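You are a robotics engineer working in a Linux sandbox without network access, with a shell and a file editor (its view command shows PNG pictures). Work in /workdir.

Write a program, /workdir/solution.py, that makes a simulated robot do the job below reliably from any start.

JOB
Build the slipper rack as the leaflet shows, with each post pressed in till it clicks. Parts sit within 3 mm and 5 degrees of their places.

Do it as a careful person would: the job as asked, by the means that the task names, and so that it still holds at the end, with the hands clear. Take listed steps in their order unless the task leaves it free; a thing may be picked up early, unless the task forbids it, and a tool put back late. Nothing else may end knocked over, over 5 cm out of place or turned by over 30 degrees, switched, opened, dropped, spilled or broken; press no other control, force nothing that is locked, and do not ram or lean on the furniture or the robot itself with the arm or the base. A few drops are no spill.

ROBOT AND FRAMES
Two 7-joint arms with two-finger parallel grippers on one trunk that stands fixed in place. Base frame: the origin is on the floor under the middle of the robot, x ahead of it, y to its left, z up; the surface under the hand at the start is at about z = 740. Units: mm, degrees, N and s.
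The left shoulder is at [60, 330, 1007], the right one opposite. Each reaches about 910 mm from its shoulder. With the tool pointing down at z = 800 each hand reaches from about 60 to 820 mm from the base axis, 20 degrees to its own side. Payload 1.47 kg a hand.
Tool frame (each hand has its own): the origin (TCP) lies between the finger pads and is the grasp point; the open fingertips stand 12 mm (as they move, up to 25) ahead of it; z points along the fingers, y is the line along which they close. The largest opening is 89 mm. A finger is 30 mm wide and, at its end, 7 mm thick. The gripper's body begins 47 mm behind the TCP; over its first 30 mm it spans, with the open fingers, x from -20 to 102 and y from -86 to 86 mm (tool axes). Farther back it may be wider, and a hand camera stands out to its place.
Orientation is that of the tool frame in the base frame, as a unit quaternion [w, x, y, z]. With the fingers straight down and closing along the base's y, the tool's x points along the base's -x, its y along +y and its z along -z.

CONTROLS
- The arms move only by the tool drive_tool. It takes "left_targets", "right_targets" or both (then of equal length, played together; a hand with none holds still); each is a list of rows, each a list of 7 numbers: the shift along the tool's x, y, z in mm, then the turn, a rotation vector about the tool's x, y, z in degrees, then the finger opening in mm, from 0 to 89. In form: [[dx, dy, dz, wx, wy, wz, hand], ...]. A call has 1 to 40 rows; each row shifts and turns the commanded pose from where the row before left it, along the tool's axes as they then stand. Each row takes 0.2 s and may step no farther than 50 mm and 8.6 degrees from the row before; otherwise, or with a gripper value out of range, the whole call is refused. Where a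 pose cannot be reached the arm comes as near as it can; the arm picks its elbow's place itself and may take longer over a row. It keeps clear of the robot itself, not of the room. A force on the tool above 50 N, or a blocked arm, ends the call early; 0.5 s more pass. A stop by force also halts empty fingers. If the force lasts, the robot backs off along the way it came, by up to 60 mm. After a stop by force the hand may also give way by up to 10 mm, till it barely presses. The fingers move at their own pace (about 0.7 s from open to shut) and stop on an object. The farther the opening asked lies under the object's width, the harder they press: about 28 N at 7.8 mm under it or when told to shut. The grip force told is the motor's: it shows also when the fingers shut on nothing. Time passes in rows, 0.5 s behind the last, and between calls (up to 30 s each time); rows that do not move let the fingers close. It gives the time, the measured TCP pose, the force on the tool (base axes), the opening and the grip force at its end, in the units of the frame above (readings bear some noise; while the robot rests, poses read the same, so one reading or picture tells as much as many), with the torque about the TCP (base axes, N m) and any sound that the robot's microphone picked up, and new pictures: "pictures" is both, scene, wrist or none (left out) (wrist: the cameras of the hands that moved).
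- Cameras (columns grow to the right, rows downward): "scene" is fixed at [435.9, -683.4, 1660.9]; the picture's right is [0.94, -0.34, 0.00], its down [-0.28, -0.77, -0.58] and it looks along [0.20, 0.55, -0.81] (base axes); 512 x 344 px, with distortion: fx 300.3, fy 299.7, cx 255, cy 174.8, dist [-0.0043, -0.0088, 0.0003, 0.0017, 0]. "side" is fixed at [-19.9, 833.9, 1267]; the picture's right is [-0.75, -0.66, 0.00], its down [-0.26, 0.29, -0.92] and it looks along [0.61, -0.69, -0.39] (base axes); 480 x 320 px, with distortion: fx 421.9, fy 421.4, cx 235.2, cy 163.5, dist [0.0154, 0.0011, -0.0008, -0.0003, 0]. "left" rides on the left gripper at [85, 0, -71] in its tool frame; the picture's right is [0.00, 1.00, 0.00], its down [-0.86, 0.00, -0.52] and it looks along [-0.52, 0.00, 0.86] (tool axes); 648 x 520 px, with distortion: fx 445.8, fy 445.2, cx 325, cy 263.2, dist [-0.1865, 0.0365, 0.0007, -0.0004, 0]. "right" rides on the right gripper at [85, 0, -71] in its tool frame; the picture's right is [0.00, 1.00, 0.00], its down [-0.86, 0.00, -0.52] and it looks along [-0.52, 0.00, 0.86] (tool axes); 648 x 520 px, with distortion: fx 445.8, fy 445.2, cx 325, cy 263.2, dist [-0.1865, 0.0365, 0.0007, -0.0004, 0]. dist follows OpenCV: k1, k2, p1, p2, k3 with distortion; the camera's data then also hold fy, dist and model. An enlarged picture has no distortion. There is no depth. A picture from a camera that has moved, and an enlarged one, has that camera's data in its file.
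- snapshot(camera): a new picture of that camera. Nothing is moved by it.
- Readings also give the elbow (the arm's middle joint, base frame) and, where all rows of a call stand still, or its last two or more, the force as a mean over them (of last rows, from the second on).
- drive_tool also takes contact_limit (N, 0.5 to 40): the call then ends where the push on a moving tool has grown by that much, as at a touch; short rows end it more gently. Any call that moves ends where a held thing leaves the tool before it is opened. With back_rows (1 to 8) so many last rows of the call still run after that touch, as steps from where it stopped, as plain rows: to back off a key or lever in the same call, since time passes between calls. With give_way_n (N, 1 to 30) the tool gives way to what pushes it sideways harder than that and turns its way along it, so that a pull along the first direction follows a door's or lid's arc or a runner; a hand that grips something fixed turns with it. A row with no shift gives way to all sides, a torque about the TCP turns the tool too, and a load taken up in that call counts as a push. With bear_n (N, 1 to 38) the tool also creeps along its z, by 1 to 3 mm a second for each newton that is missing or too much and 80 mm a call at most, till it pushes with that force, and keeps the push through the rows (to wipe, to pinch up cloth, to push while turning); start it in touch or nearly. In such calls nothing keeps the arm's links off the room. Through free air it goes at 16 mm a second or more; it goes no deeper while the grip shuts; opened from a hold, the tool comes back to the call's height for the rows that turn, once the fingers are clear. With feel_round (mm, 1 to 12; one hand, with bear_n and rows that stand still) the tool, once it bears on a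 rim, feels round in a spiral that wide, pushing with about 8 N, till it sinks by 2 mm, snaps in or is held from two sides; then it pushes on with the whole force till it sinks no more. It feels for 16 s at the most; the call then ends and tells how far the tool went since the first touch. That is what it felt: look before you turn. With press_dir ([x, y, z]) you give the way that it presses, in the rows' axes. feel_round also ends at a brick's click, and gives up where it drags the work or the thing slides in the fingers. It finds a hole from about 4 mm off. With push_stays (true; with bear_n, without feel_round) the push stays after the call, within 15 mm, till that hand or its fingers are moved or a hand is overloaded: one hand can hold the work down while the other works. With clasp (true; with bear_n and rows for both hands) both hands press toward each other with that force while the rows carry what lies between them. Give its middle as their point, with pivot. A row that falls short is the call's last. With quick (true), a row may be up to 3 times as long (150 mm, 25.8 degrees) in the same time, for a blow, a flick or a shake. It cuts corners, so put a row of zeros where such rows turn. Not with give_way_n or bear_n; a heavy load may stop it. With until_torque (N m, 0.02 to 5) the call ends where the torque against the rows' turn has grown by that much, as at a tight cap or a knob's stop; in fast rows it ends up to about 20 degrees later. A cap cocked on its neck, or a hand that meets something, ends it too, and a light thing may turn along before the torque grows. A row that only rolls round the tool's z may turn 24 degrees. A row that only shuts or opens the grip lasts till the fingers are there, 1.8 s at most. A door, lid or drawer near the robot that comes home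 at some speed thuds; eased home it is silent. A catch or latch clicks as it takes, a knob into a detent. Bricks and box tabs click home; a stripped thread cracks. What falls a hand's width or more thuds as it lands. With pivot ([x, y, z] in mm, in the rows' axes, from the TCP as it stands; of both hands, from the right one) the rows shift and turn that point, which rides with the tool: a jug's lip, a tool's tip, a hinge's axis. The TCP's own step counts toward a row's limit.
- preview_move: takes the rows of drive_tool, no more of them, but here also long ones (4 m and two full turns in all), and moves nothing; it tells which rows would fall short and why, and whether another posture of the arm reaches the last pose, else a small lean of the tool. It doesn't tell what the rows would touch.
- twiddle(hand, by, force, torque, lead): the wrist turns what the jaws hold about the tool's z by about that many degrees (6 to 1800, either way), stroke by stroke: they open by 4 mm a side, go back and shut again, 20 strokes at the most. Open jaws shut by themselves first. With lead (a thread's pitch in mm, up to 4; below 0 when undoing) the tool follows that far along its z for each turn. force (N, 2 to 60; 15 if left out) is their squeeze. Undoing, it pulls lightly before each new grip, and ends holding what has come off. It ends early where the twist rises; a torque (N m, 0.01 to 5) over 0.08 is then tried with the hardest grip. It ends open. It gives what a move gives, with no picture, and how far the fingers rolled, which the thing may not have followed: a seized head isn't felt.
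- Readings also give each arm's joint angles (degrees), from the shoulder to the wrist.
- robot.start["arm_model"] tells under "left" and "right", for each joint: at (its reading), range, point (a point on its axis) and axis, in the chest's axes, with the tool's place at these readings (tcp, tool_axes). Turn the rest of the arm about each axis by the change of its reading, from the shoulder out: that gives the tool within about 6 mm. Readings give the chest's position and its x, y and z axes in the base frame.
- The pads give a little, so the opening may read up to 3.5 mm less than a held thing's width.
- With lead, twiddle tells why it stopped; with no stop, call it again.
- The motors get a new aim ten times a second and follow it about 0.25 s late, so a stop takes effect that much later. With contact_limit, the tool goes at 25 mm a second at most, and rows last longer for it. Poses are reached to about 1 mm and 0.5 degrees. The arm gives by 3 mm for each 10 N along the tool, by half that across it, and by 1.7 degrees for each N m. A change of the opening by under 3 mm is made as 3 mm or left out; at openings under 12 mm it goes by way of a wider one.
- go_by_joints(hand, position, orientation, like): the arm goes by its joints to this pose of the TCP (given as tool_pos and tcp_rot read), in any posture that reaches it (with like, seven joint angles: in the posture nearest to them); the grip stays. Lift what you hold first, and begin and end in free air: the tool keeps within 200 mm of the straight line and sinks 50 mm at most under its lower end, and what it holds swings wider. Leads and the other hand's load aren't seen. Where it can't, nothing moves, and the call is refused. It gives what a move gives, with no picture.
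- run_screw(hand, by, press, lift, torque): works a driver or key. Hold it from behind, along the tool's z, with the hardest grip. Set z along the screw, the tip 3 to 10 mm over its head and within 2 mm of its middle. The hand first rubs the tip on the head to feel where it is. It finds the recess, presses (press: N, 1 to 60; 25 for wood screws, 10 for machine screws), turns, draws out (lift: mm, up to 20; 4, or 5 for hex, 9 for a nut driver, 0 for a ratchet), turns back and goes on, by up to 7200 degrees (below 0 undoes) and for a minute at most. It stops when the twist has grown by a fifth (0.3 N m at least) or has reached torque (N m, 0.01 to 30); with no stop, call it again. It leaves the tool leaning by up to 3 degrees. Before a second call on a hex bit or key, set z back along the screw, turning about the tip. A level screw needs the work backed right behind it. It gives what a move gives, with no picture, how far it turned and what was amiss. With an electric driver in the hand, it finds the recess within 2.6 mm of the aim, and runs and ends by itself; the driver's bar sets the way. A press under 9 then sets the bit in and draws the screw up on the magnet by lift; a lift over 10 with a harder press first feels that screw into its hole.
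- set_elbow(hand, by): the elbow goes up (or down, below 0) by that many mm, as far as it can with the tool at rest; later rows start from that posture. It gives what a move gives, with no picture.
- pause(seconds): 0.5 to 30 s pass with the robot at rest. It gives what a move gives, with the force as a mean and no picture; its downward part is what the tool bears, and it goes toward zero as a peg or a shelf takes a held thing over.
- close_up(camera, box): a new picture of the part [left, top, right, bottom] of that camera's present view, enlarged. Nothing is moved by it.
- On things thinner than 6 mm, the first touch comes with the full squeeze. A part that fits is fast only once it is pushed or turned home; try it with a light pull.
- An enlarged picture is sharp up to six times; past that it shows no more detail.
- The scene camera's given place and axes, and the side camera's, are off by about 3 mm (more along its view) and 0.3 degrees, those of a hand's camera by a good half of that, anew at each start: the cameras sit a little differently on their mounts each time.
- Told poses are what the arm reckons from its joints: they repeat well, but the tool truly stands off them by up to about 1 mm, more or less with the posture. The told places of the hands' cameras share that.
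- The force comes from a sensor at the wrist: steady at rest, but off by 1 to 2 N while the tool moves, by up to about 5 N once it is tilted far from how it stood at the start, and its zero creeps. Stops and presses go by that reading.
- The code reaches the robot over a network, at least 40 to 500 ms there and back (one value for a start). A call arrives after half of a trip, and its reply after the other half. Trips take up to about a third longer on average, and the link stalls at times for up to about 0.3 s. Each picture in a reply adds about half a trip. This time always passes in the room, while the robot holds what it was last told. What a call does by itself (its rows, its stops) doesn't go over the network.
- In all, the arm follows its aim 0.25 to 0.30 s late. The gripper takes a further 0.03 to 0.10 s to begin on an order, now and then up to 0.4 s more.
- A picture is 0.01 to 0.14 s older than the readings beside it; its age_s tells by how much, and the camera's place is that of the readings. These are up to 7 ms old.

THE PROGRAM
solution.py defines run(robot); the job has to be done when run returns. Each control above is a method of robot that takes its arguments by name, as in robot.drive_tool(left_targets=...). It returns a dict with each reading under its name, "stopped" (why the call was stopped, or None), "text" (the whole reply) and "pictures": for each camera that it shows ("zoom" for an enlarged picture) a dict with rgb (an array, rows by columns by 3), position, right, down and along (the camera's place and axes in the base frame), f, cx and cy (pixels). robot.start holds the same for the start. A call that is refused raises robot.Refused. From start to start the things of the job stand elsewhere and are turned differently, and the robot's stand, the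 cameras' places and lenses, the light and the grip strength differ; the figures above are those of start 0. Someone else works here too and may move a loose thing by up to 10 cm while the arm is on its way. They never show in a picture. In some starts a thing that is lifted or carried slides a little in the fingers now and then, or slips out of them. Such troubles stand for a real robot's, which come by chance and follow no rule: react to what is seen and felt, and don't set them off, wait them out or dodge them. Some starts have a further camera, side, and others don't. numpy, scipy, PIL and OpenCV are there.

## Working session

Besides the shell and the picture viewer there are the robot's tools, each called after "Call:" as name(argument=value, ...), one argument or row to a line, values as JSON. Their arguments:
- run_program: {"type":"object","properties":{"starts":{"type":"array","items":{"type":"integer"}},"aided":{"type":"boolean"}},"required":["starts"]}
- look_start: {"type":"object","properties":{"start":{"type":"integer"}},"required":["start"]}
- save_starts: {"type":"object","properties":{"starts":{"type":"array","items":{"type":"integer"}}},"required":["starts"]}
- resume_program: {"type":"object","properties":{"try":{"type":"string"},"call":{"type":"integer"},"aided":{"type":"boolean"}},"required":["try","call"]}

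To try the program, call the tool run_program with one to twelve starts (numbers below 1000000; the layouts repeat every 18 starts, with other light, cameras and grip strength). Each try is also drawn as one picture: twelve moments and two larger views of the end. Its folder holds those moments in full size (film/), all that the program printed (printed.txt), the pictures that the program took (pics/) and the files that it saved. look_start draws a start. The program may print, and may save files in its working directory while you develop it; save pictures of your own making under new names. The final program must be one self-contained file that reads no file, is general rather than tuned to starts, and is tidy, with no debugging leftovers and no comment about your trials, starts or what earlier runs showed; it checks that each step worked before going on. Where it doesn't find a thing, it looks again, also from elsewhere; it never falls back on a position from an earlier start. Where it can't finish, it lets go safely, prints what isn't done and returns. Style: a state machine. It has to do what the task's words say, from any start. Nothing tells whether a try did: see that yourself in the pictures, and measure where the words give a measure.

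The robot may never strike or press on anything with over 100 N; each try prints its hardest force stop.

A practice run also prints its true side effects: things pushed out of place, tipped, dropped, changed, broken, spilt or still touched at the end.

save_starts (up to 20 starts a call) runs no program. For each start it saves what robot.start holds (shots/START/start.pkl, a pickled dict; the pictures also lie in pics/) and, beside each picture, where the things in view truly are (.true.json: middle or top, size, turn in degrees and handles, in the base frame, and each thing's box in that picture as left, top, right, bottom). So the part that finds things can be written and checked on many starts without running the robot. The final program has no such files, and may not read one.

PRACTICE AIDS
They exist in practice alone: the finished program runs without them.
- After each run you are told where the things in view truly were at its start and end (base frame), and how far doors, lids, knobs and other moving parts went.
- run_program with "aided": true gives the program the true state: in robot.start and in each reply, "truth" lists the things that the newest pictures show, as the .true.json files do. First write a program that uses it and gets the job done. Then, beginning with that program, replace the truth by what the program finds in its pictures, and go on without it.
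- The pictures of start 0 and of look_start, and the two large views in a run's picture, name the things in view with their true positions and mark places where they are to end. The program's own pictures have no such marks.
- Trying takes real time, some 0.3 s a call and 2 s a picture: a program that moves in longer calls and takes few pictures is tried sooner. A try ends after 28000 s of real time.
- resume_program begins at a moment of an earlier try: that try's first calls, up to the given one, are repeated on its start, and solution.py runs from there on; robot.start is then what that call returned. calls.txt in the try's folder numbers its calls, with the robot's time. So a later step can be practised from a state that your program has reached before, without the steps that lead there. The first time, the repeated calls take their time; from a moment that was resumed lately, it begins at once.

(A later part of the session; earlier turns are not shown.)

```bash
cd /workdir && cat src/a_geometry.py src/b_parts.py src/c_vision.py
```

```text
"""Builds the slipper rack in the leaflet's order.

The left hand sets posts and side pieces, the right hand lays rods. Parts are found by fitting
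their outlines to the hand cameras' pictures; each joint is pressed until it clicks.
Units are mm, degrees and N, in the robot's base frame unless said otherwise.
"""
import copy
import functools
import itertools

import cv2
import numpy as np
from scipy.optimize import least_squares
from scipy.spatial.transform import Rotation

# ---------------------------------------------------------------------------------------------
# Geometry
# ---------------------------------------------------------------------------------------------

X, Y, Z = np.eye(3)


def turn(vector):
    return Rotation.from_rotvec(vector, degrees=True).as_matrix()


def turn_vector(matrix):
    return Rotation.from_matrix(matrix).as_rotvec(degrees=True)


def squared(matrix):
    """The nearest true rotation."""
    return Rotation.from_matrix(matrix).as_matrix()


def wrap(angle, period=360):
    return (angle + period / 2) % period - period / 2


def direction(angle):
    angle = np.radians(angle)
    return np.stack([np.cos(angle), np.sin(angle), 0 * angle], -1)


def bearing(vector):
    return np.degrees(np.arctan2(vector[1], vector[0]))


def length(vector):
    return np.linalg.norm(vector, axis=-1)


def unit(vector):
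    return vector / np.maximum(length(vector), 1e-9)[..., None]


def angle_between(a, b):
    return np.degrees(np.arctan2(length(np.cross(a, b)), np.dot(a, b)))


def turn_onto(a, b):
    """The smallest turn that lays direction a onto direction b, as a rotation vector."""
    return unit(np.cross(a, b)) * angle_between(a, b)


class Pose:
    """A rigid transform; `pose @ other` chains poses or maps points."""

    def __init__(self, p=(0, 0, 0), R=np.eye(3)):
        self.p, self.R = np.array(p, float), R

    def __matmul__(self, other):
        if isinstance(other, Pose):
            return Pose(self.R @ other.p + self.p, self.R @ other.R)
        return np.asarray(other, float) @ self.R.T + self.p

    def inverse(self):
        return Pose(-self.R.T @ self.p, self.R.T)

    def shifted(self, shift):
        return Pose(self.p + shift, self.R)

    def changed(self, change):
        """Shifted by change[:3] and turned about its origin by change[3:], in the outer axes."""
        return Pose(self.p + change[:3], turn(change[3:]) @ self.R)

    @property
    def yaw(self):
        return bearing(self.R[:, 0])


def level(p, yaw=0.0):
    return Pose(p, turn(yaw * Z))


def spread(low, high, spacing):
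    """Points at the middles of equal stretches of about this spacing."""
    count = max(1, int(round((high - low) / spacing)))
    return low + (np.arange(count) + 0.5) * (high - low) / count


def span(half, spacing):
    return np.linspace(-half, half, int(np.ceil(2 * half / spacing)) + 1)


def grid(*axes):
    return np.stack(np.meshgrid(*axes, indexing="ij"), -1).reshape(-1, len(axes))


def slab(origin, rays, half):
    with np.errstate(divide="ignore", invalid="ignore"):
        a, b = (-half - origin) / rays, (half - origin) / rays
    return np.fmin(a, b), np.fmax(a, b)


class Box:
    def __init__(self, xs, ys, zs, colour=None):
        bounds = np.array([xs, ys, zs], float)
        self.pose, self.half = Pose(bounds.mean(1)), np.ptp(bounds, axis=1) / 2
        self.colour = colour

    def distance(self, points):
        over = np.abs(points - self.pose.p) - self.half
        return length(np.maximum(over, 0)) + np.minimum(over.max(-1), 0)

    def entry(self, eye, rays):
        """How far each ray goes before it enters the solid; infinite where it misses."""
        near, far = slab(eye - self.pose.p, rays, self.half)
        near, far = near.max(1), far.min(1)
        return np.where((near < far) & (far > 0), near, np.inf)

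    def edges(self, eye, spacing):
        """Points on the edges, with the edges' directions."""
        points, tangents = [], []
        for axis, half in enumerate(self.half):
            axes = [[-h, h] for h in self.half]
            axes[axis] = spread(-half, half, spacing)
            points.append(grid(*axes))
            tangents.append(np.tile(np.eye(3)[axis], (len(points[-1]), 1)))
        return self.pose @ np.vstack(points), np.vstack(tangents)

    def skin(self, spacing):
        points = grid(*(span(h, spacing) for h in self.half))
        return self.pose @ points[(np.abs(points) > self.half - 1e-6).any(1)]


class Cylinder:
    def __init__(self, start, end, radius, colour=None):
        start, end = np.array(start, float), np.array(end, float)
        self.pose = Pose((start + end) / 2, turn(turn_onto(Z, end - start)))
        self.half, self.radius, self.colour = length(end - start) / 2, radius, colour

    def distance(self, points):
        local = (points - self.pose.p) @ self.pose.R
        side, end = length(local[..., :2]) - self.radius, np.abs(local[..., 2]) - self.half
        return np.hypot(np.maximum(side, 0), np.maximum(end, 0)) + np.minimum(np.maximum(side, end), 0)

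    def entry(self, eye, rays):
        """How far each ray goes before it enters the solid; infinite where it misses."""
        eye, rays = (eye - self.pose.p) @ self.pose.R, rays @ self.pose.R
        a, b = (rays[:, :2] ** 2).sum(1) + 1e-12, rays[:, :2] @ eye[:2]
        square = b * b - a * (eye[:2] @ eye[:2] - self.radius ** 2)
        root = np.sqrt(np.maximum(square, 0))
        near, far = slab(eye[2], rays[:, 2], self.half)
        near, far = np.maximum(near, (-b - root) / a), np.minimum(far, (-b + root) / a)
        return np.where((near < far) & (far > 0), near, np.inf)

    def edges(self, eye, spacing):
        """Points on the rims and on the flanks as seen from the eye, with their directions."""
        eye = (eye - self.pose.p) @ self.pose.R
        angles = spread(0, 2 * np.pi, spacing / self.radius)
        graze = np.arccos(min(1.0, self.radius / max(length(eye[:2]), 1e-6)))
        rims = grid(angles, [-self.half, self.half])
        flanks = grid(np.arctan2(eye[1], eye[0]) + np.array([-graze, graze]),
                      spread(-self.half, self.half, 2 * spacing))
        round_rims = np.c_[-np.sin(rims[:, 0]), np.cos(rims[:, 0]), np.zeros(len(rims))]
        tangents = np.vstack([round_rims, np.tile(Z, (len(flanks), 1))])
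        return self.at(np.vstack([rims, flanks])), tangents @ self.pose.R.T

    def skin(self, spacing):
        return self.at(grid(np.radians(np.arange(0, 360, 45)), span(self.half, spacing)))

    def at(self, angle_and_height):
        angle, height = angle_and_height.T
        return self.pose @ np.c_[self.radius * np.cos(angle), self.radius * np.sin(angle), height]


class Shape:
    """A union of solids, in its own frame."""

    def __init__(self, name, solids):
        self.name, self.solids = name, solids
        self.colours = {solid.colour for solid in solids}
        self.skin = np.vstack([solid.skin(9.0) for solid in solids])

    def distance(self, points):
        return np.min([solid.distance(points) for solid in self.solids], axis=0)

    def entry(self, eye, rays):
        return np.min([solid.entry(eye, rays) for solid in self.solids], axis=0)


class Body:
    """A shape at a pose."""

    def __init__(self, shape, pose):
        self.shape, self.pose = shape, pose

    def skin(self):
        return self.pose @ self.shape.skin

    def distance(self, points):
        return self.shape.distance(self.pose.inverse() @ points)

    def moved(self, motion):
        return Body(self.shape, motion @ self.pose)

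    def entry(self, eye, rays):
        return self.shape.entry(self.pose.inverse() @ eye, rays @ self.pose.R)


def skins(bodies):
    return np.vstack([np.zeros((0, 3)), *(body.skin() for body in bodies)])


# ---------------------------------------------------------------------------------------------
# The parts. A part's z points up as it stands in the rack, and its x runs along its length.
# ---------------------------------------------------------------------------------------------

TABLE_Z = 740.0
HALF_LENGTH, HALF_WIDTH = 150.0, 75.0       # from the rack's middle to its posts
BOSS_RADIUS = 13.5
BASE_HEIGHT, BASE_ROD_HEIGHT = 26.0, 15.0
POST_LENGTH, PEG_LENGTH = 112.0, 17.0
TEAL_HEIGHT, BAR_HEIGHT = 42.0, 28.0
POST_IN_SIDE = 20.0                         # how deep a post's top sits in a side piece
ROD_HALF, ROD_RADIUS = 154.0, 6.5
SHINE_RADIUS = 3.8                          # a rod's flanks mirror the table, so only this much of it stands out
SHINE_LIFT = 3.5                            # how far over the axis of a lying rod or post its shine seems to be
ROD_IN_SIDE = 23.5                          # height of a rod's axis over a side piece's underside
NOTCHES = (-42.0, 0.0, 42.0)
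SIGNS = (-1, 1)


def upright(x, y, low, high, radius, colour):
    return Cylinder((x, y, low), (x, y, high), radius, colour)


def side_piece(colour, boss):
    """Its origin is under its middle, and its notches open towards +y. A boss is a list of heights and radii."""
    blocks = [(-64, -49.2), (-34.8, -7.2), (7.2, 34.8), (49.2, 64)]
    return Shape(colour, [upright(s * HALF_WIDTH, 0, 0, *size, colour) for s in SIGNS for size in boss]
                 + [Box((-64, 64), (-8.5, -4.8), (5, BAR_HEIGHT), colour),
                    Box((-64, 64), (-8.5, 8.5), (5, ROD_IN_SIDE - ROD_RADIUS), colour)]
                 + [Box(xs, (-8.5, 8.5), (5, BAR_HEIGHT), colour) for xs in blocks])


CORNERS = [(sx * HALF_LENGTH, sy * HALF_WIDTH) for sx in SIGNS for sy in SIGNS]
BASE = Shape("base", [upright(x, y, 0, BASE_HEIGHT, BOSS_RADIUS, "black") for x, y in CORNERS]
             + [upright(x, y, 0, 8, 14.5, "black") for x, y in CORNERS]
             + [Box((s * HALF_LENGTH - 8, s * HALF_LENGTH + 8), (-64, 64), (6, 24), "black") for s in SIGNS]
             + [Cylinder((-142, y, BASE_ROD_HEIGHT), (142, y, BASE_ROD_HEIGHT), ROD_RADIUS, None) for y in NOTCHES])
POST = Shape("post", [upright(0, 0, 0, 2, 5.5, "black"),
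                      upright(0, 0, 2, PEG_LENGTH, 7.0, "black"),
                      upright(0, 0, PEG_LENGTH, PEG_LENGTH + 4, 9.5, "black"),
                      upright(0, 0, PEG_LENGTH + 4, POST_LENGTH - 1.2, 9.5, "steel"),
                      upright(0, 0, POST_LENGTH - 0.1, POST_LENGTH, 8.6, "cap")])
POST_SHINE = Shape("post", [*POST.solids[:3], upright(0, 0, PEG_LENGTH + 4, POST_LENGTH - 1.2, 5.5, "steel")])
ROD = Shape("rod", [Cylinder((-ROD_HALF, 0, 0), (ROD_HALF, 0, 0), ROD_RADIUS)])
ROD_SHINE = Shape("rod", [Cylinder((-ROD_HALF, 0, 0), (ROD_HALF, 0, 0), SHINE_RADIUS, "steel")])
TEAL = side_piece("teal", [(TEAL_HEIGHT, BOSS_RADIUS)])
PINK = side_piece("pink", [(BAR_HEIGHT - 4, BOSS_RADIUS), (BAR_HEIGHT - 1, BOSS_RADIUS - 1.5)])
SIDE_PIECES = (TEAL, PINK)

HOLDER = Shape("holder", [Box((-100, 100), (-42, 42), (0, 22), "wood")])
HOLDER_SLOTS = [(x, y, 3.0) for x in (-75, -25, 25, 75) for y in (-25, 25)]
CRADLE = Shape("cradle", [Box((s * 100 - 11, s * 100 + 11), (-126, 126), (0, 23)) for s in SIGNS])
CRADLE_SLOTS = [(0.0, y, 22.0) for y in (-100, -60, -20, 20, 60, 100)]
ROD_ROW = Shape("rods", [Cylinder((-ROD_HALF, y, z), (ROD_HALF, y, z), SHINE_RADIUS, "steel")
                         for _, y, z in CRADLE_SLOTS])

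# For each part: its shape as it stands out when it lies on the table, and its main colour.
LOOKS = {POST: (POST_SHINE, "steel"), ROD: (ROD_SHINE, "steel"), TEAL: (TEAL, "teal"), PINK: (PINK, "pink")}
# For each part: the point that the fingers close on, how far before it the TCP stands, and its width there.
GRIPS = {BASE: ((0, 0, BASE_ROD_HEIGHT), 13, 13), POST: ((0, 0, POST_LENGTH - 22), 9, 19), ROD: ((0, 0, 0), 8, 13),
         TEAL: ((0, 0, 16), 12, 17), PINK: ((0, 0, 16), 12, 17)}
TOPS = {POST: POST_LENGTH, ROD: ROD_RADIUS, TEAL: BAR_HEIGHT, PINK: BAR_HEIGHT}
DEPTHS = {POST: PEG_LENGTH, ROD: BAR_HEIGHT - ROD_IN_SIDE + ROD_RADIUS, TEAL: POST_IN_SIDE, PINK: POST_IN_SIDE}


def long_axis(part):
    return part.pose.R[:, 2 if part.shape is POST else 0]


def middle_of(shape):
    looks, colour = LOOKS[shape]
    return np.mean([solid.pose.p for solid in looks.solids if solid.colour == colour], axis=0)


def lying(shape, frame):
    """The pose of a part that is turned so and rests on a level top, with its middle over the origin."""
    return Pose(frame @ middle_of(shape) * (-1, -1, 0) - (shape.skin @ frame[2]).min() * Z, frame)


def ways_to_lie(shape):
    if shape is POST:
        return [lying(POST, turn(yaw * Z) @ turn(90 * Y)) for yaw in (0, 180)]
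    return [lying(shape, turn(roll * X)) for roll in ((0,) if shape is ROD else (0, 180, 90, -90))]


def roll_of(piece):
    """How far a side piece is rolled about its length from standing, to the nearest quarter turn."""
    return 90 * round(bearing(piece.pose.R[2, :0:-1]) / 90)


def has_fallen(part):
    """Whether a part has to be set upright before it can be built in."""
    if part.shape is POST:
        return part.pose.R[2, 2] < 0.8
    return part.shape in SIDE_PIECES and roll_of(part) != 0


def tier(socket_top, side):
    """Three of the leaflet's steps: posts, side pieces and rods, each with its place in the base's frame."""
    foot = socket_top - PEG_LENGTH
    deck = foot + POST_LENGTH - POST_IN_SIDE
    return [[Body(POST, Pose((x, y, foot))) for x, y in CORNERS],
            [Body(side, level((s * HALF_LENGTH, 0, deck), s * 90)) for s in SIGNS],
            [Body(ROD, Pose((0, y, deck + ROD_IN_SIDE))) for y in NOTCHES]]


LOWER_TIER = tier(BASE_HEIGHT, TEAL)
STEPS = LOWER_TIER + tier(LOWER_TIER[1][0].pose.p[2] + TEAL_HEIGHT, PINK)
PLACES = [place for step in STEPS for place in step]


def fingertip_reach(opening):
    """How far the fingertips stand ahead of the TCP."""
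    return np.sqrt(55.0 ** 2 - (opening / 2 - 8.2) ** 2) - 29.6


def fingers(opening):
    tip, solids = fingertip_reach(opening), []
    for side in SIGNS:
        for out, zs in (((0, 7), (-17, 0)), ((0, 15), (-40, -17)), ((0, 27), (-52, -40)),
                        ((0, 42), (-62, -52)), ((0, 52), (-95, -62))):
            solids.append(Box((-16, 16), side * (opening / 2 + np.array(out)), tip + np.array(zs)))
    return solids


@functools.lru_cache(maxsize=None)
def hand_shape(opening):
    return Shape("hand", fingers(opening) + [
        Box((-32, 32), (-53, 53), (-150, -44)),         # body
        Box((-61, -30), (-20, 20), (-115, -76)),        # box on the body's back
        Box((73, 109), (-18, 18), (-97, -58)),          # camera
        Box((30, 85), (-6, 6), (-125, -85)),            # camera's strut
        Cylinder((0, 0, -295), (0, 0, -150), 46)])      # wrist


# ---------------------------------------------------------------------------------------------
# Seeing
# ---------------------------------------------------------------------------------------------

CAMERA_MOUNT = Pose((85, 0, -71), turn(31.16 * -Y) @ turn(90 * Z))
CAMERA_SLANT = 31.0

# For each colour: weights for red, green and blue, the table being (1, 1, 1), and the weighted
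# sum above which a pixel has the colour.
COLOURS = {"black": ((-0.33, -0.34, -0.33), -0.48),
           "teal": ((-1.0, 0.95, -0.27), -0.13),
           "pink": ((0.5, -1.0, 0.5), 0.14),
           "wood": ((1.0, 0.0, -1.0), 0.16),
           "steel": ((-0.5, -0.5, 1.0), 0.07),
           "cap": ((-0.3, -0.5, 1.0), 0.26)}


def colour_excess(image, colour):
    """How much each pixel has of a colour; above 0 where it has that colour."""
    weights, threshold = COLOURS[colour]
    return image @ np.float32(weights) - np.float32(threshold)


def has_colour(image, colour):
    if colour == "teal":        # its edges are told by their darkness too, but its patches by their hue alone
        return image @ np.float32([-1, 0.5, 0.5]) > 0.16
    return colour_excess(image, colour) > 0


def tint(colours):
    return np.log(colours[..., [0, 2]] / colours[..., 1:2])


def table_colour(rgb, usual):
    """The table's colour in a picture. Without a usual colour for this camera, the table must fill most of it."""
    pixels = cv2.blur(rgb.astype(np.float32), (5, 5))[::4, ::4].reshape(-1, 3) + 1
    light = pixels.mean(1)
    pixels = pixels[light > 0.7 * np.percentile(light, 90)]
    if usual is None:
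        usual = np.median(pixels, axis=0)
    alike = length(tint(pixels) - tint(usual)) < 0.07
    return np.median(pixels[alike], axis=0) if alike.sum() > 200 else usual


def sample(image, pixels):
    pixels = pixels.astype(np.float32)
    flat = pixels.reshape(-1, 2)
    width = 1024
    padded = np.zeros((-(-len(flat) // width) * width, 2), np.float32)
    padded[:len(flat)] = flat
    values = cv2.remap(image, padded.reshape(-1, width, 2), None, cv2.INTER_LINEAR, borderMode=cv2.BORDER_REPLICATE)
    return values.reshape(len(padded), -1)[:len(flat)].reshape(pixels.shape[:-1] + image.shape[2:])


class Calibration:
    """How a hand's camera sits off its told place, and how the hand is tilted against its told pose."""

    def __init__(self, change=np.zeros(8)):
        self.mount = CAMERA_MOUNT @ Pose().changed(change[:6])
        self.tilt = turn(np.r_[change[6:8], 0])

    def true(self, told):
        return Pose(told.p, self.tilt @ told.R)

    def told(self, true):
        return Pose(true.p, self.tilt.T @ true.R)


class View:
    """A hand camera's picture, with the hand's pose and what the fingers hide of it."""

    def __init__(self, picture, calibration, opening, usual_colour):
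        axes = np.array([picture[key] for key in ("right", "down", "along")], float).T
        self.told = Pose(picture["position"], squared(axes)) @ CAMERA_MOUNT.inverse()
        self.calibrate(calibration)
        self.focal = np.array([picture["f"], picture.get("fy", picture["f"])])
        self.centre = np.array([picture["cx"], picture["cy"]])
        self.distortion = np.array(picture.get("dist", np.zeros(5)), float)
        self.rgb = picture["rgb"]
        self.size = np.array(self.rgb.shape[1::-1])
        self.table_colour = table_colour(self.rgb, usual_colour)
        self.image = self.rgb.astype(np.float32) / self.table_colour.astype(np.float32)
        self.hidden = np.zeros(self.rgb.shape[:2], np.float32)
        self.channels = {}
        for solid in fingers(opening):
            self.cover(self.tool @ solid.pose @ grid(*([-h - 1.5, h + 1.5] for h in solid.half)))

    def calibrate(self, calibration):
        self.tool = calibration.true(self.told)
        self.camera = self.tool @ calibration.mount

    def project(self, points, camera=None):
        local = (camera or self.camera).inverse() @ points
        x, y = np.clip(np.moveaxis(local[..., :2] / np.maximum(local[..., 2:], 1e-3), -1, 0), -1.6, 1.6)
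        k1, k2, p1, p2, k3 = self.distortion
        r2 = x * x + y * y
        gain = 1 + r2 * (k1 + r2 * (k2 + r2 * k3))
        bent = np.stack([x * gain + 2 * p1 * x * y + p2 * (r2 + 2 * x * x),
                         y * gain + p1 * (r2 + 2 * y * y) + 2 * p2 * x * y], -1)
        return bent * self.focal + self.centre

    def rays(self, pixels):
        matrix = np.array([[self.focal[0], 0, self.centre[0]], [0, self.focal[1], self.centre[1]], [0, 0, 1]])
        flat = cv2.undistortPointsIter(np.array(pixels, float).reshape(-1, 1, 2), matrix, self.distortion,
                                       None, None, (cv2.TERM_CRITERIA_COUNT, 12, 0)).reshape(-1, 2)
        return unit(np.c_[flat, np.ones(len(flat))]) @ self.camera.R.T

    def cover(self, points, margin=0):
        hull = cv2.convexHull(self.project(points).astype(np.int32))
        cv2.fillConvexPoly(self.hidden, hull, 1)
        if margin:
            cv2.polylines(self.hidden, [hull], True, 1, 2 * margin)

    def without(self, bodies, margin=3):
        """The same view, with the bodies blanked out by so many pixels around them."""
        view = copy.copy(self)
        view.hidden = self.hidden.copy()
        for body in bodies:
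            for solid in body.shape.solids:
                view.cover(body.pose @ solid.skin(40.0), margin)
        return view

    def shows(self, pixels, margin=3):
        inside = ((pixels >= margin) & (pixels < self.size - 1 - margin)).all(-1)
        return inside & (sample(self.hidden, pixels) < 0.01)

    def unblocked(self, points, blockers):
        """Which points no body stands in front of."""
        rays, free = unit(points - self.camera.p), np.ones(len(points), bool)
        for body in blockers:
            free &= body.entry(self.camera.p, rays) > length(points - self.camera.p) - 2.0
        return free

    def channel(self, colour):
        if colour not in self.channels:
            self.channels[colour] = colour_excess(self.image, colour)
        return self.channels[colour]

    def outline(self, body, colour, blockers):
        """Visible points on the outline of a body's solids of one colour, with outward normals in the picture."""
        solids = [solid for solid in body.shape.solids if solid.colour == colour]
        eye = body.pose.inverse() @ self.camera.p
        spacing = np.clip(3.0 * length(eye) / self.focal[0], 0.8, 3.0)
        points, tangents = (np.vstack(part) for part in zip(*(solid.edges(eye, spacing) for solid in solids)))
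        pixels = self.project(body.pose @ points)
        along = self.project(body.pose @ (points + 0.05 * tangents)) - pixels
        keep = self.shows(pixels) & (length(along) > 1e-4)
        points, pixels, normals = points[keep], pixels[keep], unit(along[keep])[:, ::-1] * (1, -1)
        if not len(points):
            return points, pixels, normals

        def covered(offset):
            rays = self.rays(pixels + offset * normals) @ body.pose.R
            return np.isfinite(np.min([solid.entry(eye, rays) for solid in solids], axis=0))

        ahead, behind = covered(0.3), covered(-0.3)
        normals = normals * np.where(ahead, -1, 1)[:, None]
        keep = (ahead != behind) & ~covered(3.0) & self.shows(pixels + 4 * normals, 0)
        points, pixels, normals = points[keep], pixels[keep], normals[keep]
        keep = self.unblocked(body.pose @ points, [body, *blockers])
        return points[keep], pixels[keep], normals[keep]

    def nearest_edges(self, colour, pixels, normals, reach):
        """How far along each normal the colour ends, and whether it clearly does so."""
        steps = np.arange(-reach - 2, reach + 2.01, 0.5)
        path = pixels[:, None] + steps[:, None] * normals[:, None]
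        profile = cv2.GaussianBlur(sample(self.channel(colour), path), (5, 1), 1.0)
        inner, outer = profile[:, :-8], profile[:, 8:]
        drop = profile[:, 2:-6] - profile[:, 6:-2]
        fitting = (inner > -0.02) & (outer < 0.6 * inner + 0.02) & self.shows(path[:, 8:], 0)
        worth = drop * fitting * (1 - 0.4 * (steps[4:-4] / reach) ** 2) / (1 + np.maximum(outer, 0) / 0.06)
        best = np.clip(worth.argmax(1), 1, drop.shape[1] - 2)
        rows = np.arange(len(best))
        before, peak, after = (drop[rows, best + k] for k in (-1, 0, 1))
        fraction = np.clip(0.5 * (before - after) / np.minimum(before - 2 * peak + after, -1e-6), -1, 1)
        return steps[4:-4][best] + 0.5 * fraction, fitting[rows, best] & (peak > 0.035)


class Edges:
    """A body's outline in one view, matched to the picture's edges."""

    def __init__(self, view, body, colour, blockers, reach):
        self.view = view
        points, pixels, normals = view.outline(body, colour, blockers)
        self.expected = len(points)
        offsets, found = np.zeros(0), np.zeros(0, bool)
        if self.expected:
            offsets, found = view.nearest_edges(colour, pixels, normals, reach)
        self.points, self.normals = body.pose @ points[found], normals[found]
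        self.pixels = pixels[found] + offsets[found, None] * self.normals
        self.doubt = np.hypot(0.65, 0.15 * view.focal[0] / length(self.points - view.camera.p))

    def misses(self, motion, bloom=0.0, camera=None):
        """How far the edges lie off the outline once the body has moved so, as a multiple of their doubt."""
        outside = ((self.pixels - self.view.project(motion @ self.points, camera)) * self.normals).sum(1)
        return (outside - bloom) / self.doubt


def presence(views, body, colour, blockers):
    """The share of a body's outline that shows where it should, in the view that shows the most of it."""
    edges = [Edges(view, body, colour, blockers, 4) for view in views]
    return max(len(edge.points) / max(edge.expected, 12) for edge in edges)


def overlap(views, body, colours):
    """How well a body's silhouette agrees with the patches of its colours around it, from 0 to 1."""
    both = either = 0
    for view in views:
        near = np.zeros(view.hidden.shape, np.uint8)
        hull = cv2.convexHull(view.project(body.skin()).astype(np.int32))
        cv2.polylines(cv2.fillConvexPoly(near, hull, 1), [hull], True, 1, 20)
        rows, columns = np.nonzero((near > 0) & (view.hidden == 0))
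        if len(rows):
            rays = view.rays(np.c_[columns, rows])
            inside = np.isfinite(body.entry(view.camera.p, rays))
            coloured = np.any([has_colour(view.image[rows, columns], colour) for colour in colours], axis=0)
            both, either = both + (inside & coloured).sum(), either + (inside | coloured).sum()
    return both / max(1, either)


def solve(misses, spreads, first, worth):
    """The change that makes the misses least, given how far each of its numbers may be off (0: not at all).

    Neighbouring edges err together, so all of them count only as much as `worth` independent ones.
    """
    spreads = np.array(spreads, float)
    free = spreads > 0

    def expand(scaled):
        change = np.zeros(len(spreads))
        change[free] = scaled * spreads[free]
        return change

    def cost(scaled):
        miss = misses(expand(scaled))
        weight = min(1.0, worth / max(1, len(miss)))
        return np.r_[np.sign(miss) * np.sqrt(weight * np.log1p((miss / cost.scale) ** 2)), scaled]

    scaled = first[free] / spreads[free]
    for cost.scale in (4.0, 1.0):
        scaled = least_squares(cost, scaled, method="lm", max_nfev=40 * len(scaled)).x
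    return expand(scaled)


class Fit:
    """The pose at which a rigid group of bodies matches the views best.

    The bodies stand where they are thought to be, and so does `frame`, which rides with them. `spreads` tells
    how far they may be shifted and turned from there, along and about the frame's axes.
    """

    def __init__(self, views, bodies, colours, frame, spreads, blockers=(), reach=10):
        def motion(change):
            return frame @ Pose().changed(change[:6]) @ frame.inverse()

        def misses(change):
            further = motion(change) @ self.motion.inverse()
            return np.concatenate([edge.misses(further, change[6]) for edge in self.edges])

        frame = Pose(frame.p, squared(frame.R))
        self.motion, self.change = Pose(), np.zeros(7)
        for search in (reach, reach / 2 + 1, 4, 3):
            moved = [body.moved(self.motion) for body in bodies]
            self.edges = [Edges(view, body, colour, [*moved, *blockers], search)
                          for view in views for body in moved for colour in colours if colour in body.shape.colours]
            self.change = solve(misses, [*spreads, 0.4], self.change, 60)
            self.matched = int((np.abs(misses(self.change)) < 1.8).sum())
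            self.motion = motion(self.change)
        self.pose = self.motion @ frame
        self.share = self.matched / max(1, sum(edge.expected for edge in self.edges))

    def good(self, share=0.6, matched=40):
        return self.share >= share and self.matched >= matched


def calibrate(views, base):
    """A hand's calibration from several views of the base, and the share of the edges that it explains."""
    def base_at(change):
        return base.changed(np.r_[change[8:10], 0, 0, 0, change[10]])

    def misses(change):
        trial, motion = Calibration(change), base_at(change) @ pose.inverse()
        return np.concatenate([edge.misses(motion, change[11], trial.true(edge.view.told) @ trial.mount)
                               for edge in edges])

    change = np.zeros(12)
    for search in (14, 8, 6, 4, 3):
        pose = base_at(change)
        for view in views:
            view.calibrate(Calibration(change))
        edges = [Edges(view, Body(BASE, pose), "black", (), search) for view in views]
        change = solve(misses, [1, 1, 1, 0.1, 0.1, 0.1, 0.2, 0.2, 5, 5, 2, 0.2], change, 2000)
    return Calibration(change), (np.abs(misses(change)) < 2.2).sum() / max(1, sum(edge.expected for edge in edges))
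```

```bash
cd /workdir && cat src/d_finding.py src/e_arm.py
```

```text
# ---------------------------------------------------------------------------------------------
# Finding things on the table
# ---------------------------------------------------------------------------------------------

CELL = 2.0
MAP_X, MAP_Y = np.arange(260, 1100, CELL), np.arange(-720, 880, CELL)
MAP_CORNER = np.array([MAP_X[0], MAP_Y[0]])
FLAT = (6, 6, 0, 0, 0, 3)       # spreads for a thing that rests on the table
NOTCHED = 0.1                   # the least notch contrast of a side piece that stands


def disc(radius):
    size = 2 * int(radius / CELL) + 1
    return cv2.getStructuringElement(cv2.MORPH_ELLIPSE, (size, size))


def opened(mask, radius):
    return cv2.morphologyEx(mask.astype(np.uint8), cv2.MORPH_OPEN, disc(radius)) > 0


def largest_patch(mask):
    count, labels, stats, _ = cv2.connectedComponentsWithStats(mask.astype(np.uint8))
    if count < 2:
        return np.zeros(mask.shape, bool)
    return labels == 1 + np.argmax(stats[1:, cv2.CC_STAT_AREA])


def cells_of(points):
    return (points[..., 1::-1] - MAP_CORNER[::-1]) / CELL


def footprint(bodies, margin):
    mask = np.zeros((len(MAP_X), len(MAP_Y)), np.uint8)
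    for body in bodies:
        cv2.fillConvexPoly(mask, cv2.convexHull(cells_of(body.skin()).round().astype(np.int32)), 1)
    return cv2.dilate(mask, disc(margin)) > 0


def room_in(mask):
    """For each cell, how far the mask reaches around it."""
    return cv2.distanceTransform(mask.astype(np.uint8), cv2.DIST_L2, 5) * CELL


class TopView:
    """Views laid onto a level plane at some height over the table, as if seen from straight above."""

    def __init__(self, views, height):
        points = grid(MAP_X, MAP_Y, [TABLE_Z + height])
        total, weights = np.zeros((len(points), 3), np.float32), np.zeros(len(points), np.float32)
        for view in views:
            pixels = view.project(points)
            steepness = unit(view.camera.p - points)[:, 2]
            weight = (view.shows(pixels) * steepness ** 30).astype(np.float32)
            total += sample(view.image, pixels) * weight[:, None]
            weights += weight
        size = (len(MAP_X), len(MAP_Y))
        self.seen = (weights > 1e-12).reshape(size)
        self.image = (total / np.maximum(weights, 1e-12)[:, None]).reshape(*size, 3)

    def coloured(self, colour):
        return self.seen & has_colour(self.image, colour)

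    def bare(self):
        """Where the table top itself shows."""
        image = np.log(cv2.blur(self.image, (3, 3)) + 1e-3)
        tint = length(image[..., [0, 2]] - image[..., 1:2])
        even = cv2.morphologyEx(image[..., 1], cv2.MORPH_GRADIENT, disc(4)) < 0.12
        return largest_patch(opened((tint < 0.09) & (image[..., 1] > -0.4) & even, 6))

    def table(self):
        """The table top, with what stands on it."""
        bare, hull = self.bare().astype(np.uint8), np.zeros(self.seen.shape, np.uint8)
        if bare.any():
            cv2.fillConvexPoly(hull, cv2.convexHull(cv2.findNonZero(bare)), 1)
        hull = cv2.dilate(hull, disc(6)) > 0
        return hull & self.short_of_edge(hull, 180) & self.short_of_edge(hull, 90)

    def short_of_edge(self, hull, heading):
        """The cells short of the first long, straight edge towards a heading; the floor may look like the table."""
        image = np.log(cv2.blur(self.image, (3, 3)) + 0.05)
        step = length(cv2.morphologyEx(image, cv2.MORPH_GRADIENT, disc(2))) > 0.06
        cells = (cv2.dilate(hull.astype(np.uint8), disc(14)) > 0) & (room_in(self.seen) > 8)
        if not (hull.any() and cells.any()):
            return hull
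        points = grid(MAP_X, MAP_Y, [0]).reshape(*hull.shape, 3)
        points -= points[hull].mean(0)
        edges = []
        for slant in np.arange(-6, 6.1, 0.5):
            lines = np.maximum(0, points[cells] @ direction(heading + slant) / CELL).astype(int)
            stepped, counts = np.bincount(lines, step[cells]), np.bincount(lines)
            shares = stepped / np.maximum(counts, 200)
            edges += [(line * CELL, shares[line], slant) for line in np.flatnonzero(shares > 0.8) if line * CELL > 150]
        if not edges:
            return hull
        first = min(edges)[0]
        distance, _, slant = max((edge for edge in edges if edge[0] < first + 10), key=lambda edge: edge[1])
        return points @ direction(heading + slant) < distance

    def matches(self, body, colour, within, count, least):
        """Turned and shifted copies of a body at the origin that cover its colour best, the best first."""
        solids = [solid for solid in body.shape.solids if solid.colour == colour]
        skin = body.pose @ np.vstack([solid.skin(9.0) for solid in solids])
        half = int(length(skin[:, :2]).max() / CELL) + 8
        steps = np.arange(-half, half + 1) * CELL
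        points = body.pose.inverse() @ grid(steps, steps, [skin[:, 2].mean()])
        distance = np.min([solid.distance(points) for solid in solids], axis=0).reshape(len(steps), -1)
        inside, ring = distance < 0, (distance > 5) & (distance < 13)
        template = (inside / inside.sum() - ring / ring.sum()).astype(np.float32)
        mask = (self.coloured(colour) & within).astype(np.float32)
        yaws = np.arange(0, 180, 3.0)
        scores = np.array([cv2.filter2D(mask, -1, cv2.warpAffine(
            template, cv2.getRotationMatrix2D((half, half), yaw, 1), template.shape), borderType=cv2.BORDER_CONSTANT)
            for yaw in yaws])
        best, found = scores.max(0), []
        while len(found) < count and best.max() > least:
            row, column = np.unravel_index(best.argmax(), best.shape)
            place = level((MAP_X[row], MAP_Y[column], 0), yaws[scores[:, row, column].argmax()])
            found.append(body.moved(place))
            best[footprint(found[-1:], 14)] = 0
        return found


def notch_contrast(views, pose):
    """How much more a side piece's notches show on its +y side than on the other; near 0 where it has fallen over."""
    steps = []
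    for view, notch in itertools.product(views, NOTCHES):
        pixels = view.project(pose @ grid(notch + np.array([-12, -3, 0, 3, 12]), [-6.2, 6.2], [BAR_HEIGHT]))
        if view.shows(pixels).all():
            colours = np.log(sample(view.image, pixels) + 0.05).reshape(5, 2, 3)
            steps.append(np.minimum(length(colours[1:4] - (colours[0] + colours[4]) / 2).mean(0), 0.5) @ SIGNS)
    return np.mean(steps or 0.0)


def facing_right_way(views, pose):
    return pose if notch_contrast(views, pose) > 0 else pose @ level((0, 0, 0), 180)


def by_its_end(view, rod):
    """A rod's pose, shifted along the rod to where its shine ends at the end that is nearer to the camera."""
    side = np.sign((rod.inverse() @ view.camera.p)[0])
    steps, angles = np.arange(-20, 20.1, 0.25), np.radians(np.arange(-50, 51, 10))
    points = np.array([[(side * (ROD_HALF - 0.8 + step), ROD_RADIUS * np.sin(angle), ROD_RADIUS * np.cos(angle))
                        for angle in angles] for step in steps])
    shine = sample(view.channel("steel"), view.project(rod @ points)).mean(1)
    drop = shine[:-6] - shine[6:]
    if drop.max() < 0.06:
        raise Trouble("the rod's end is not to be seen")
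    return rod @ Pose((side * steps[3:-3][drop.argmax()], 0, 0))


def best_views(views, point):
    """The view that looks most steeply onto a point, as a list."""
    showing = [view for view in views if view.shows(view.project(point + grid([-40, 40], [-40, 40], [0]))).all()]
    return sorted(showing or views, key=lambda view: -unit(view.camera.p - point)[2])[:1]


def find(views, top, shape, colour, within, count, least):
    """Up to so many bodies of a shape that stand on the table."""
    found = top.matches(Body(shape, level((0, 0, TABLE_Z))), colour, within, count, least)
    for body in found:
        near = best_views(views, body.pose.p)
        body.pose = Fit(near, [body], [colour], body.pose, FLAT, reach=8).pose
        if shape in SIDE_PIECES:
            body.pose = facing_right_way(near, body.pose)
    return found


def find_lying(top, shape, within, count):
    """Up to so many parts that may lie any way, roughly where they show in a top view."""
    looks, colour = LOOKS[shape]
    found = top.matches(Body(looks, ways_to_lie(shape)[0].shifted(TABLE_Z * Z)), colour, within, count, 0.2)
    return [Body(shape, body.pose) for body in found]


def measure_stray(views, part, others):
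    """The pose of a part that lies any way and at any height, from two views."""
    shape, (looks, colour) = part.shape, LOOKS[part.shape]
    colours, within = looks.colours, footprint([part], 70)
    blanked = [view.without(others) for view in views]

    def agreement(height):
        return np.all([within, *(TopView([view], height).coloured(colour) for view in blanked)], axis=0).sum()

    height = max(range(10, int(views[0].camera.p[2] - TABLE_Z) - 200, 12), key=agreement)
    found = find_lying(TopView(blanked, height), shape, within, 1)
    if not found:
        raise Trouble(f"the {shape.name} is not where it was")
    spot = found[0].pose @ ways_to_lie(shape)[0].inverse()
    fits = []
    for way in ways_to_lie(shape):
        pose = spot.shifted(max(0, height - (way @ middle_of(shape))[2] - 10) * Z) @ way
        fit = Fit(views, [Body(looks, pose)], colours, Pose(pose @ middle_of(shape), spot.R), (6, 6, 8, 0, 6, 3), others)
        fits.append((fit, fit.motion @ pose))
    fit, pose = max(fits, key=lambda result: overlap(blanked, Body(looks, result[1]), colours))
    if not fit.good(0.4):
        raise Trouble(f"it is not clear how the {shape.name} lies")
    if shape in SIDE_PIECES and abs(pose.R[2, 2]) > 0.7:
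        (_, standing), (_, upside_down) = fits[:2]
        return facing_right_way(views, standing) if abs(notch_contrast(views, standing)) > NOTCHED else upside_down
    return pose.shifted(-SHINE_LIFT * Z) if colour == "steel" else pose


def is_taken(view, body, table):
    """Whether a view shows some part where a body is to stand."""
    top = TopView([view], 14)
    parts = np.any([top.coloured(colour) for colour in ("teal", "pink", "black")], axis=0)
    return (opened(parts, 4) & footprint([body], 10) & (room_in(table) > 14)).sum() * CELL ** 2 > 60


def find_leaflet(views, table, known):
    """Steps around the leaflet, the large thing on the table that is no part of the kit and leans away."""
    strange = table & ~footprint(known, 20)
    tops = [TopView([view], 0) for view in views]
    strange &= np.any([top.seen for top in tops], axis=0) & ~np.any([top.bare() for top in tops], axis=0)
    patch = np.argwhere(largest_patch(opened(strange, 30))) * CELL + MAP_CORNER
    if len(patch) * CELL ** 2 < 8000:
        return []
    foot, steps = patch[:, 0].min(), []
    for step in range(4):
        ys = patch[patch[:, 0] < foot + 30 * step + 60, 1]
        steps.append(Box((foot + 30 * step, foot + 200), (ys.min(), ys.max()), (68 * step, 68 * (step + 1))))
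    return [Body(Shape("leaflet", steps), Pose(TABLE_Z * Z))]


# ---------------------------------------------------------------------------------------------
# The arms
# ---------------------------------------------------------------------------------------------

TOOL_LENGTH, WRIST_OFFSET, ARM_LENGTH = 247.0, 76.0, 648.0
MOST_TWIST = 145.0      # of the hand, from the heading at which its camera is farthest from the shoulder
OPEN, SHUT = 89.0, 0.0
ROWS_IN_CALL = 40


class Trouble(Exception):
    """A step did not go as it should."""


def hand_frame(heading, pitch=0.0, roll=0.0):
    """Fingers down, camera towards the heading; with pitch, the fingers point towards the heading too."""
    return turn(heading * Z) @ turn(-pitch * Y) @ turn(roll * X) @ np.diag([1.0, -1.0, -1.0])


def heading_and_lean(frame):
    lean = turn_onto(-Z, frame[:, 2])
    return bearing((turn(-lean) @ frame)[:, 0]), lean


def backed_off(pose, distance):
    return pose @ Pose((0, 0, -distance))


def eye_at(point, heading=0.0):
    """The hand's pose at which its camera looks straight down from a point."""
    frame = hand_frame(heading, CAMERA_SLANT)
    return Pose(point - frame @ CAMERA_MOUNT.p, frame)


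class Arm:
    def __init__(self, robot, side):
        self.robot, self.side = robot, side
        self.sign = 1 if side == "left" else -1
        self.shoulder = np.array([60.0, 330.0 * self.sign, 1007.0])
        self.calibration = Calibration()
        self.grip = OPEN        # the opening asked for
        self.held = None        # the held part, in the tool's frame
        self.clicked = False
        self.table_colour = None
        self.read(robot.start)

    # What the arm can reach

    def wrist(self, points, axes):
        flange = points - TOOL_LENGTH * axes
        back = self.shoulder - flange
        return flange + WRIST_OFFSET * unit(back - axes * (back * axes).sum(-1, keepdims=True))

    def slack(self, points, axes):
        """How much farther the arm could stretch with the TCP at these points and the fingers along these axes."""
        return ARM_LENGTH - length(self.wrist(points, axes) - self.shoulder)

    def outward(self, point):
        return bearing(point - self.shoulder)

    def twist(self, pose):
        return wrap(heading_and_lean(pose.R)[0] - self.outward(backed_off(pose, TOOL_LENGTH / 2).p))

    def strain(self, pose):
        """How awkward it is to work at a pose and a little above it; infinite where it cannot be done."""
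        slack, twist = self.slack(pose.p + np.outer([0, 40], Z), pose.R[:, 2]).min(), abs(self.twist(pose))
        lean = angle_between(pose.R[:, 2], -Z)
        if slack < 10 or twist > MOST_TWIST or lean > 46:
            return np.inf
        return max(0, 40 - slack) * 0.7 + max(0, twist - 100) * 0.2 + twist * 0.02 + lean

    def within_reach(self, pose):
        inward = -direction(self.outward(pose.p))
        for pull in range(0, 400, 5):
            if self.slack(pose.p + pull * inward, pose.R[:, 2]) > 10:
                break
        return pose.shifted(pull * inward)

    def clearance(self, pose, opening, obstacles, held=None):
        """The least gap between the arm at a pose, with what it holds, and the table or the obstacles' points."""
        hand, local = hand_shape(opening), pose.inverse() @ obstacles
        gaps = [40.0, (pose @ hand.skin)[:, 2].min() - TABLE_Z + 5]
        near = local[(np.abs(local - (25, 0, -130)) < (125, 135, 195)).all(1)]
        if len(near):
            gaps.append(hand.distance(near).min())
        wrist = self.wrist(pose.p, pose.R[:, 2])
        high = obstacles[obstacles[:, 2] > min(wrist[2], self.shoulder[2]) - 100]
        if len(high):
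            elbow = (wrist + self.shoulder) / 2 + 60 * Z
            gaps.append(Cylinder(wrist, elbow, 1).distance(high).min() - 60)
        if held:
            skin = held.skin()
            near = local[((local > skin.min(0) - 30) & (local < skin.max(0) + 30)).all(1)]
            gaps.append((pose @ skin)[:, 2].min() - TABLE_Z + 5)
            if len(near):
                gaps.append(held.distance(near).min())
        return min(gaps)

    # Talking to the robot

    def read(self, reply):
        w, x, y, z = reply[f"{self.side}_tcp_rot"]
        self.told = Pose(reply[f"{self.side}_tool_pos"], Rotation.from_quat([x, y, z, w]).as_matrix())
        self.force = np.array(reply[f"{self.side}_contact_force"], float)
        self.opening = reply[f"{self.side}_gripper_width"]
        joints = reply[f"{self.side}_joint angles"]
        self.winding, self.wrist_angle = abs(joints[2]), self.sign * joints[6]
        self.stopped = reply.get("stopped")
        heard = [line for line in reply.get("text", "").splitlines() if "heard" in line]
        self.clicked |= any("snap" in line or "click" in line for line in heard)

    @property
    def pose(self):
        return self.calibration.true(self.told)

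    def call(self, steps, **options):
        rows = [[*map(float, step), self.grip] for step in steps]
        return self.order(self.robot.drive_tool, **{f"{self.side}_targets": rows}, **options)

    def order(self, control, **arguments):
        try:
            reply = control(**arguments)
        except self.robot.Refused as refusal:
            raise Trouble(f"the robot refused a move ({refusal})") from None
        self.read(reply)
        if self.held and self.opening < GRIPS[self.held.shape][2] - 5:
            name, self.held = self.held.shape.name, None
            raise Trouble(f"the {name} slipped out of the fingers")
        return reply

    def rest(self, rows=2, **options):
        return self.call(np.zeros((rows, 6)), **options)

    def set_grip(self, opening):
        self.grip = float(opening)
        self.rest(1)

    def look(self):
        picture = self.rest(pictures="wrist")["pictures"][self.side]
        view = View(picture, self.calibration, round(self.opening), self.table_colour)
        self.told = view.told
        if self.table_colour is None:
            self.table_colour = view.table_colour
        return view

    def look_from(self, pose, bodies, opening=None):
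        """Takes a picture from a pose, or from as far above it as the bodies demand."""
        obstacles, width = skins(bodies), round(self.opening if opening is None else opening)
        for height in range(0, 300, 15):
            eye = self.within_reach(pose.shifted(height * Z))
            if self.clearance(eye, width, obstacles, self.held) > 4:
                break
        self.travel(eye, bodies, opening)
        return self.look()

    # Moving

    def trace(self, corners, step=32.0):
        """Poses along straight lines from the present pose, turning the way that keeps the wrist off its limit."""
        def state(pose, near):
            heading, lean = heading_and_lean(pose.R)
            twist = self.twist(pose)
            return np.r_[pose.p, lean, self.outward(pose.p) + wrap(heading - twist - self.outward(pose.p))
                         + near + wrap(twist - near)]

        poses, last = [], state(self.pose, self.wrist_angle)
        for index, corner in enumerate(corners):
            unturned = index == 0 and length(turn_vector(corner.R @ self.pose.R.T)) < 5
            new = state(corner, self.wrist_angle if unturned else 0)
            count = int(np.ceil(max(length(new[:3] - last[:3]) / step, length(new[3:] - last[3:]) / 7, 1e-6)))
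            for now in np.linspace(last, new, count + 1)[1:]:
                poses.append(Pose(now[:3], turn(now[3:6]) @ hand_frame(now[6])))
            last = new
        return poses

    def follow(self, poses, settle=0, **options):
        """Drives through the poses; tells whether nothing stopped it."""
        told = [self.told, *map(self.calibration.told, poses)]
        steps = [a.inverse() @ b for a, b in zip(told, told[1:])]
        steps = [np.r_[step.p, turn_vector(step.R)] for step in steps] + [np.zeros(6)] * settle
        for first in range(0, len(steps), ROWS_IN_CALL):
            self.call(steps[first:first + ROWS_IN_CALL], **options)
            if self.stopped:
                return False
        return True

    def slide(self, *corners, step=16.0):
        """Moves in straight lines through free air."""
        if not self.follow(self.trace(corners, step), settle=1):
            raise Trouble(f"the {self.side} hand was stopped on its way")

    def rise(self, height):
        self.slide(self.within_reach(self.pose.shifted(height * Z)))

    def feel(self, goal, limit, step=2.0):
        """Moves slowly to the goal, or until the push against the hand has grown by the limit."""
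        return self.follow(self.trace([goal], step), contact_limit=limit)

    def bear(self, force, rows):
        """Pushes straight down with a force, giving way to all sides."""
        self.rest(rows, bear_n=force, give_way_n=1.5, press_dir=[*map(float, -Z @ self.told.R)])

    def wiggle(self, shift):
        """Shifts to and fro, keeping up its push."""
        self.call(np.outer([1, 0, 0, -1, -1, 0, 0, 1, 0], np.r_[shift @ self.told.R, 0, 0, 0]))

    def travel(self, goal, bodies, opening=None):
        if self.winding > 90:
            self.park(bodies)
        self.grip = self.grip if opening is None else float(opening)
        self.cross(goal, bodies)

    def cross(self, goal, bodies):
        """Goes up, across and down to the goal, as low as keeps the arm well clear of the bodies."""
        obstacles, width = skins(bodies), round(self.opening if self.held else max(self.opening, self.grip))

        def gap(poses):
            return min(self.clearance(pose, width, obstacles, self.held) for pose in poses)

        start, routes = self.pose, []
        at_ends = min(gap([start, goal]), 10) - 1
        for height in max(start.p[2], goal.p[2]) + np.array([0, 25, 50, 80, 110, 150, 200, 260, 330]):
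            up, over = (self.within_reach(pose.shifted((height - pose.p[2]) * Z)) for pose in (start, goal))
            poses = self.trace([up, over, goal])
            across = [pose for pose in poses if pose.p[2] > height - 1]
            routes.append((min(gap(across) - 20, gap(poses) - at_ends), poses))
            if routes[-1][0] >= 0:
                break
        shortfall, poses = max(routes, key=lambda route: route[0])
        if shortfall < 0 and gap(poses) < min(at_ends, 2):
            raise Trouble(f"the {self.side} hand has no free way")
        if not self.follow(poses, settle=1):
            raise Trouble(f"the {self.side} hand was stopped on its way")
        for _ in range(2):
            if length(self.pose.p - goal.p) > 1.5 or length(turn_vector(self.pose.R @ goal.R.T)) > 0.6:
                self.slide(goal)
        if length(self.pose.p - goal.p) > 8:
            raise Trouble(f"the {self.side} hand cannot get to its goal")

    def park(self, bodies):
        """Goes aside. The upper arm stands upright there, so it can unwind while the hand stays where it is."""
        goal = Pose((480, 540 * self.sign, 1060), hand_frame(25 * self.sign))
        if length(self.pose.p - goal.p) > 20 or self.winding > 45:
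            self.cross(goal, bodies)
        if self.winding > 45:
            x, y, z, w = map(float, Rotation.from_matrix(goal.R).as_quat())
            self.order(self.robot.go_by_joints, hand=self.side, position=goal.p.tolist(), orientation=[w, x, y, z],
                       like=[-25.0, 10.0, 0.0, 100.0, 0.0, 75.0, 0.0])
```

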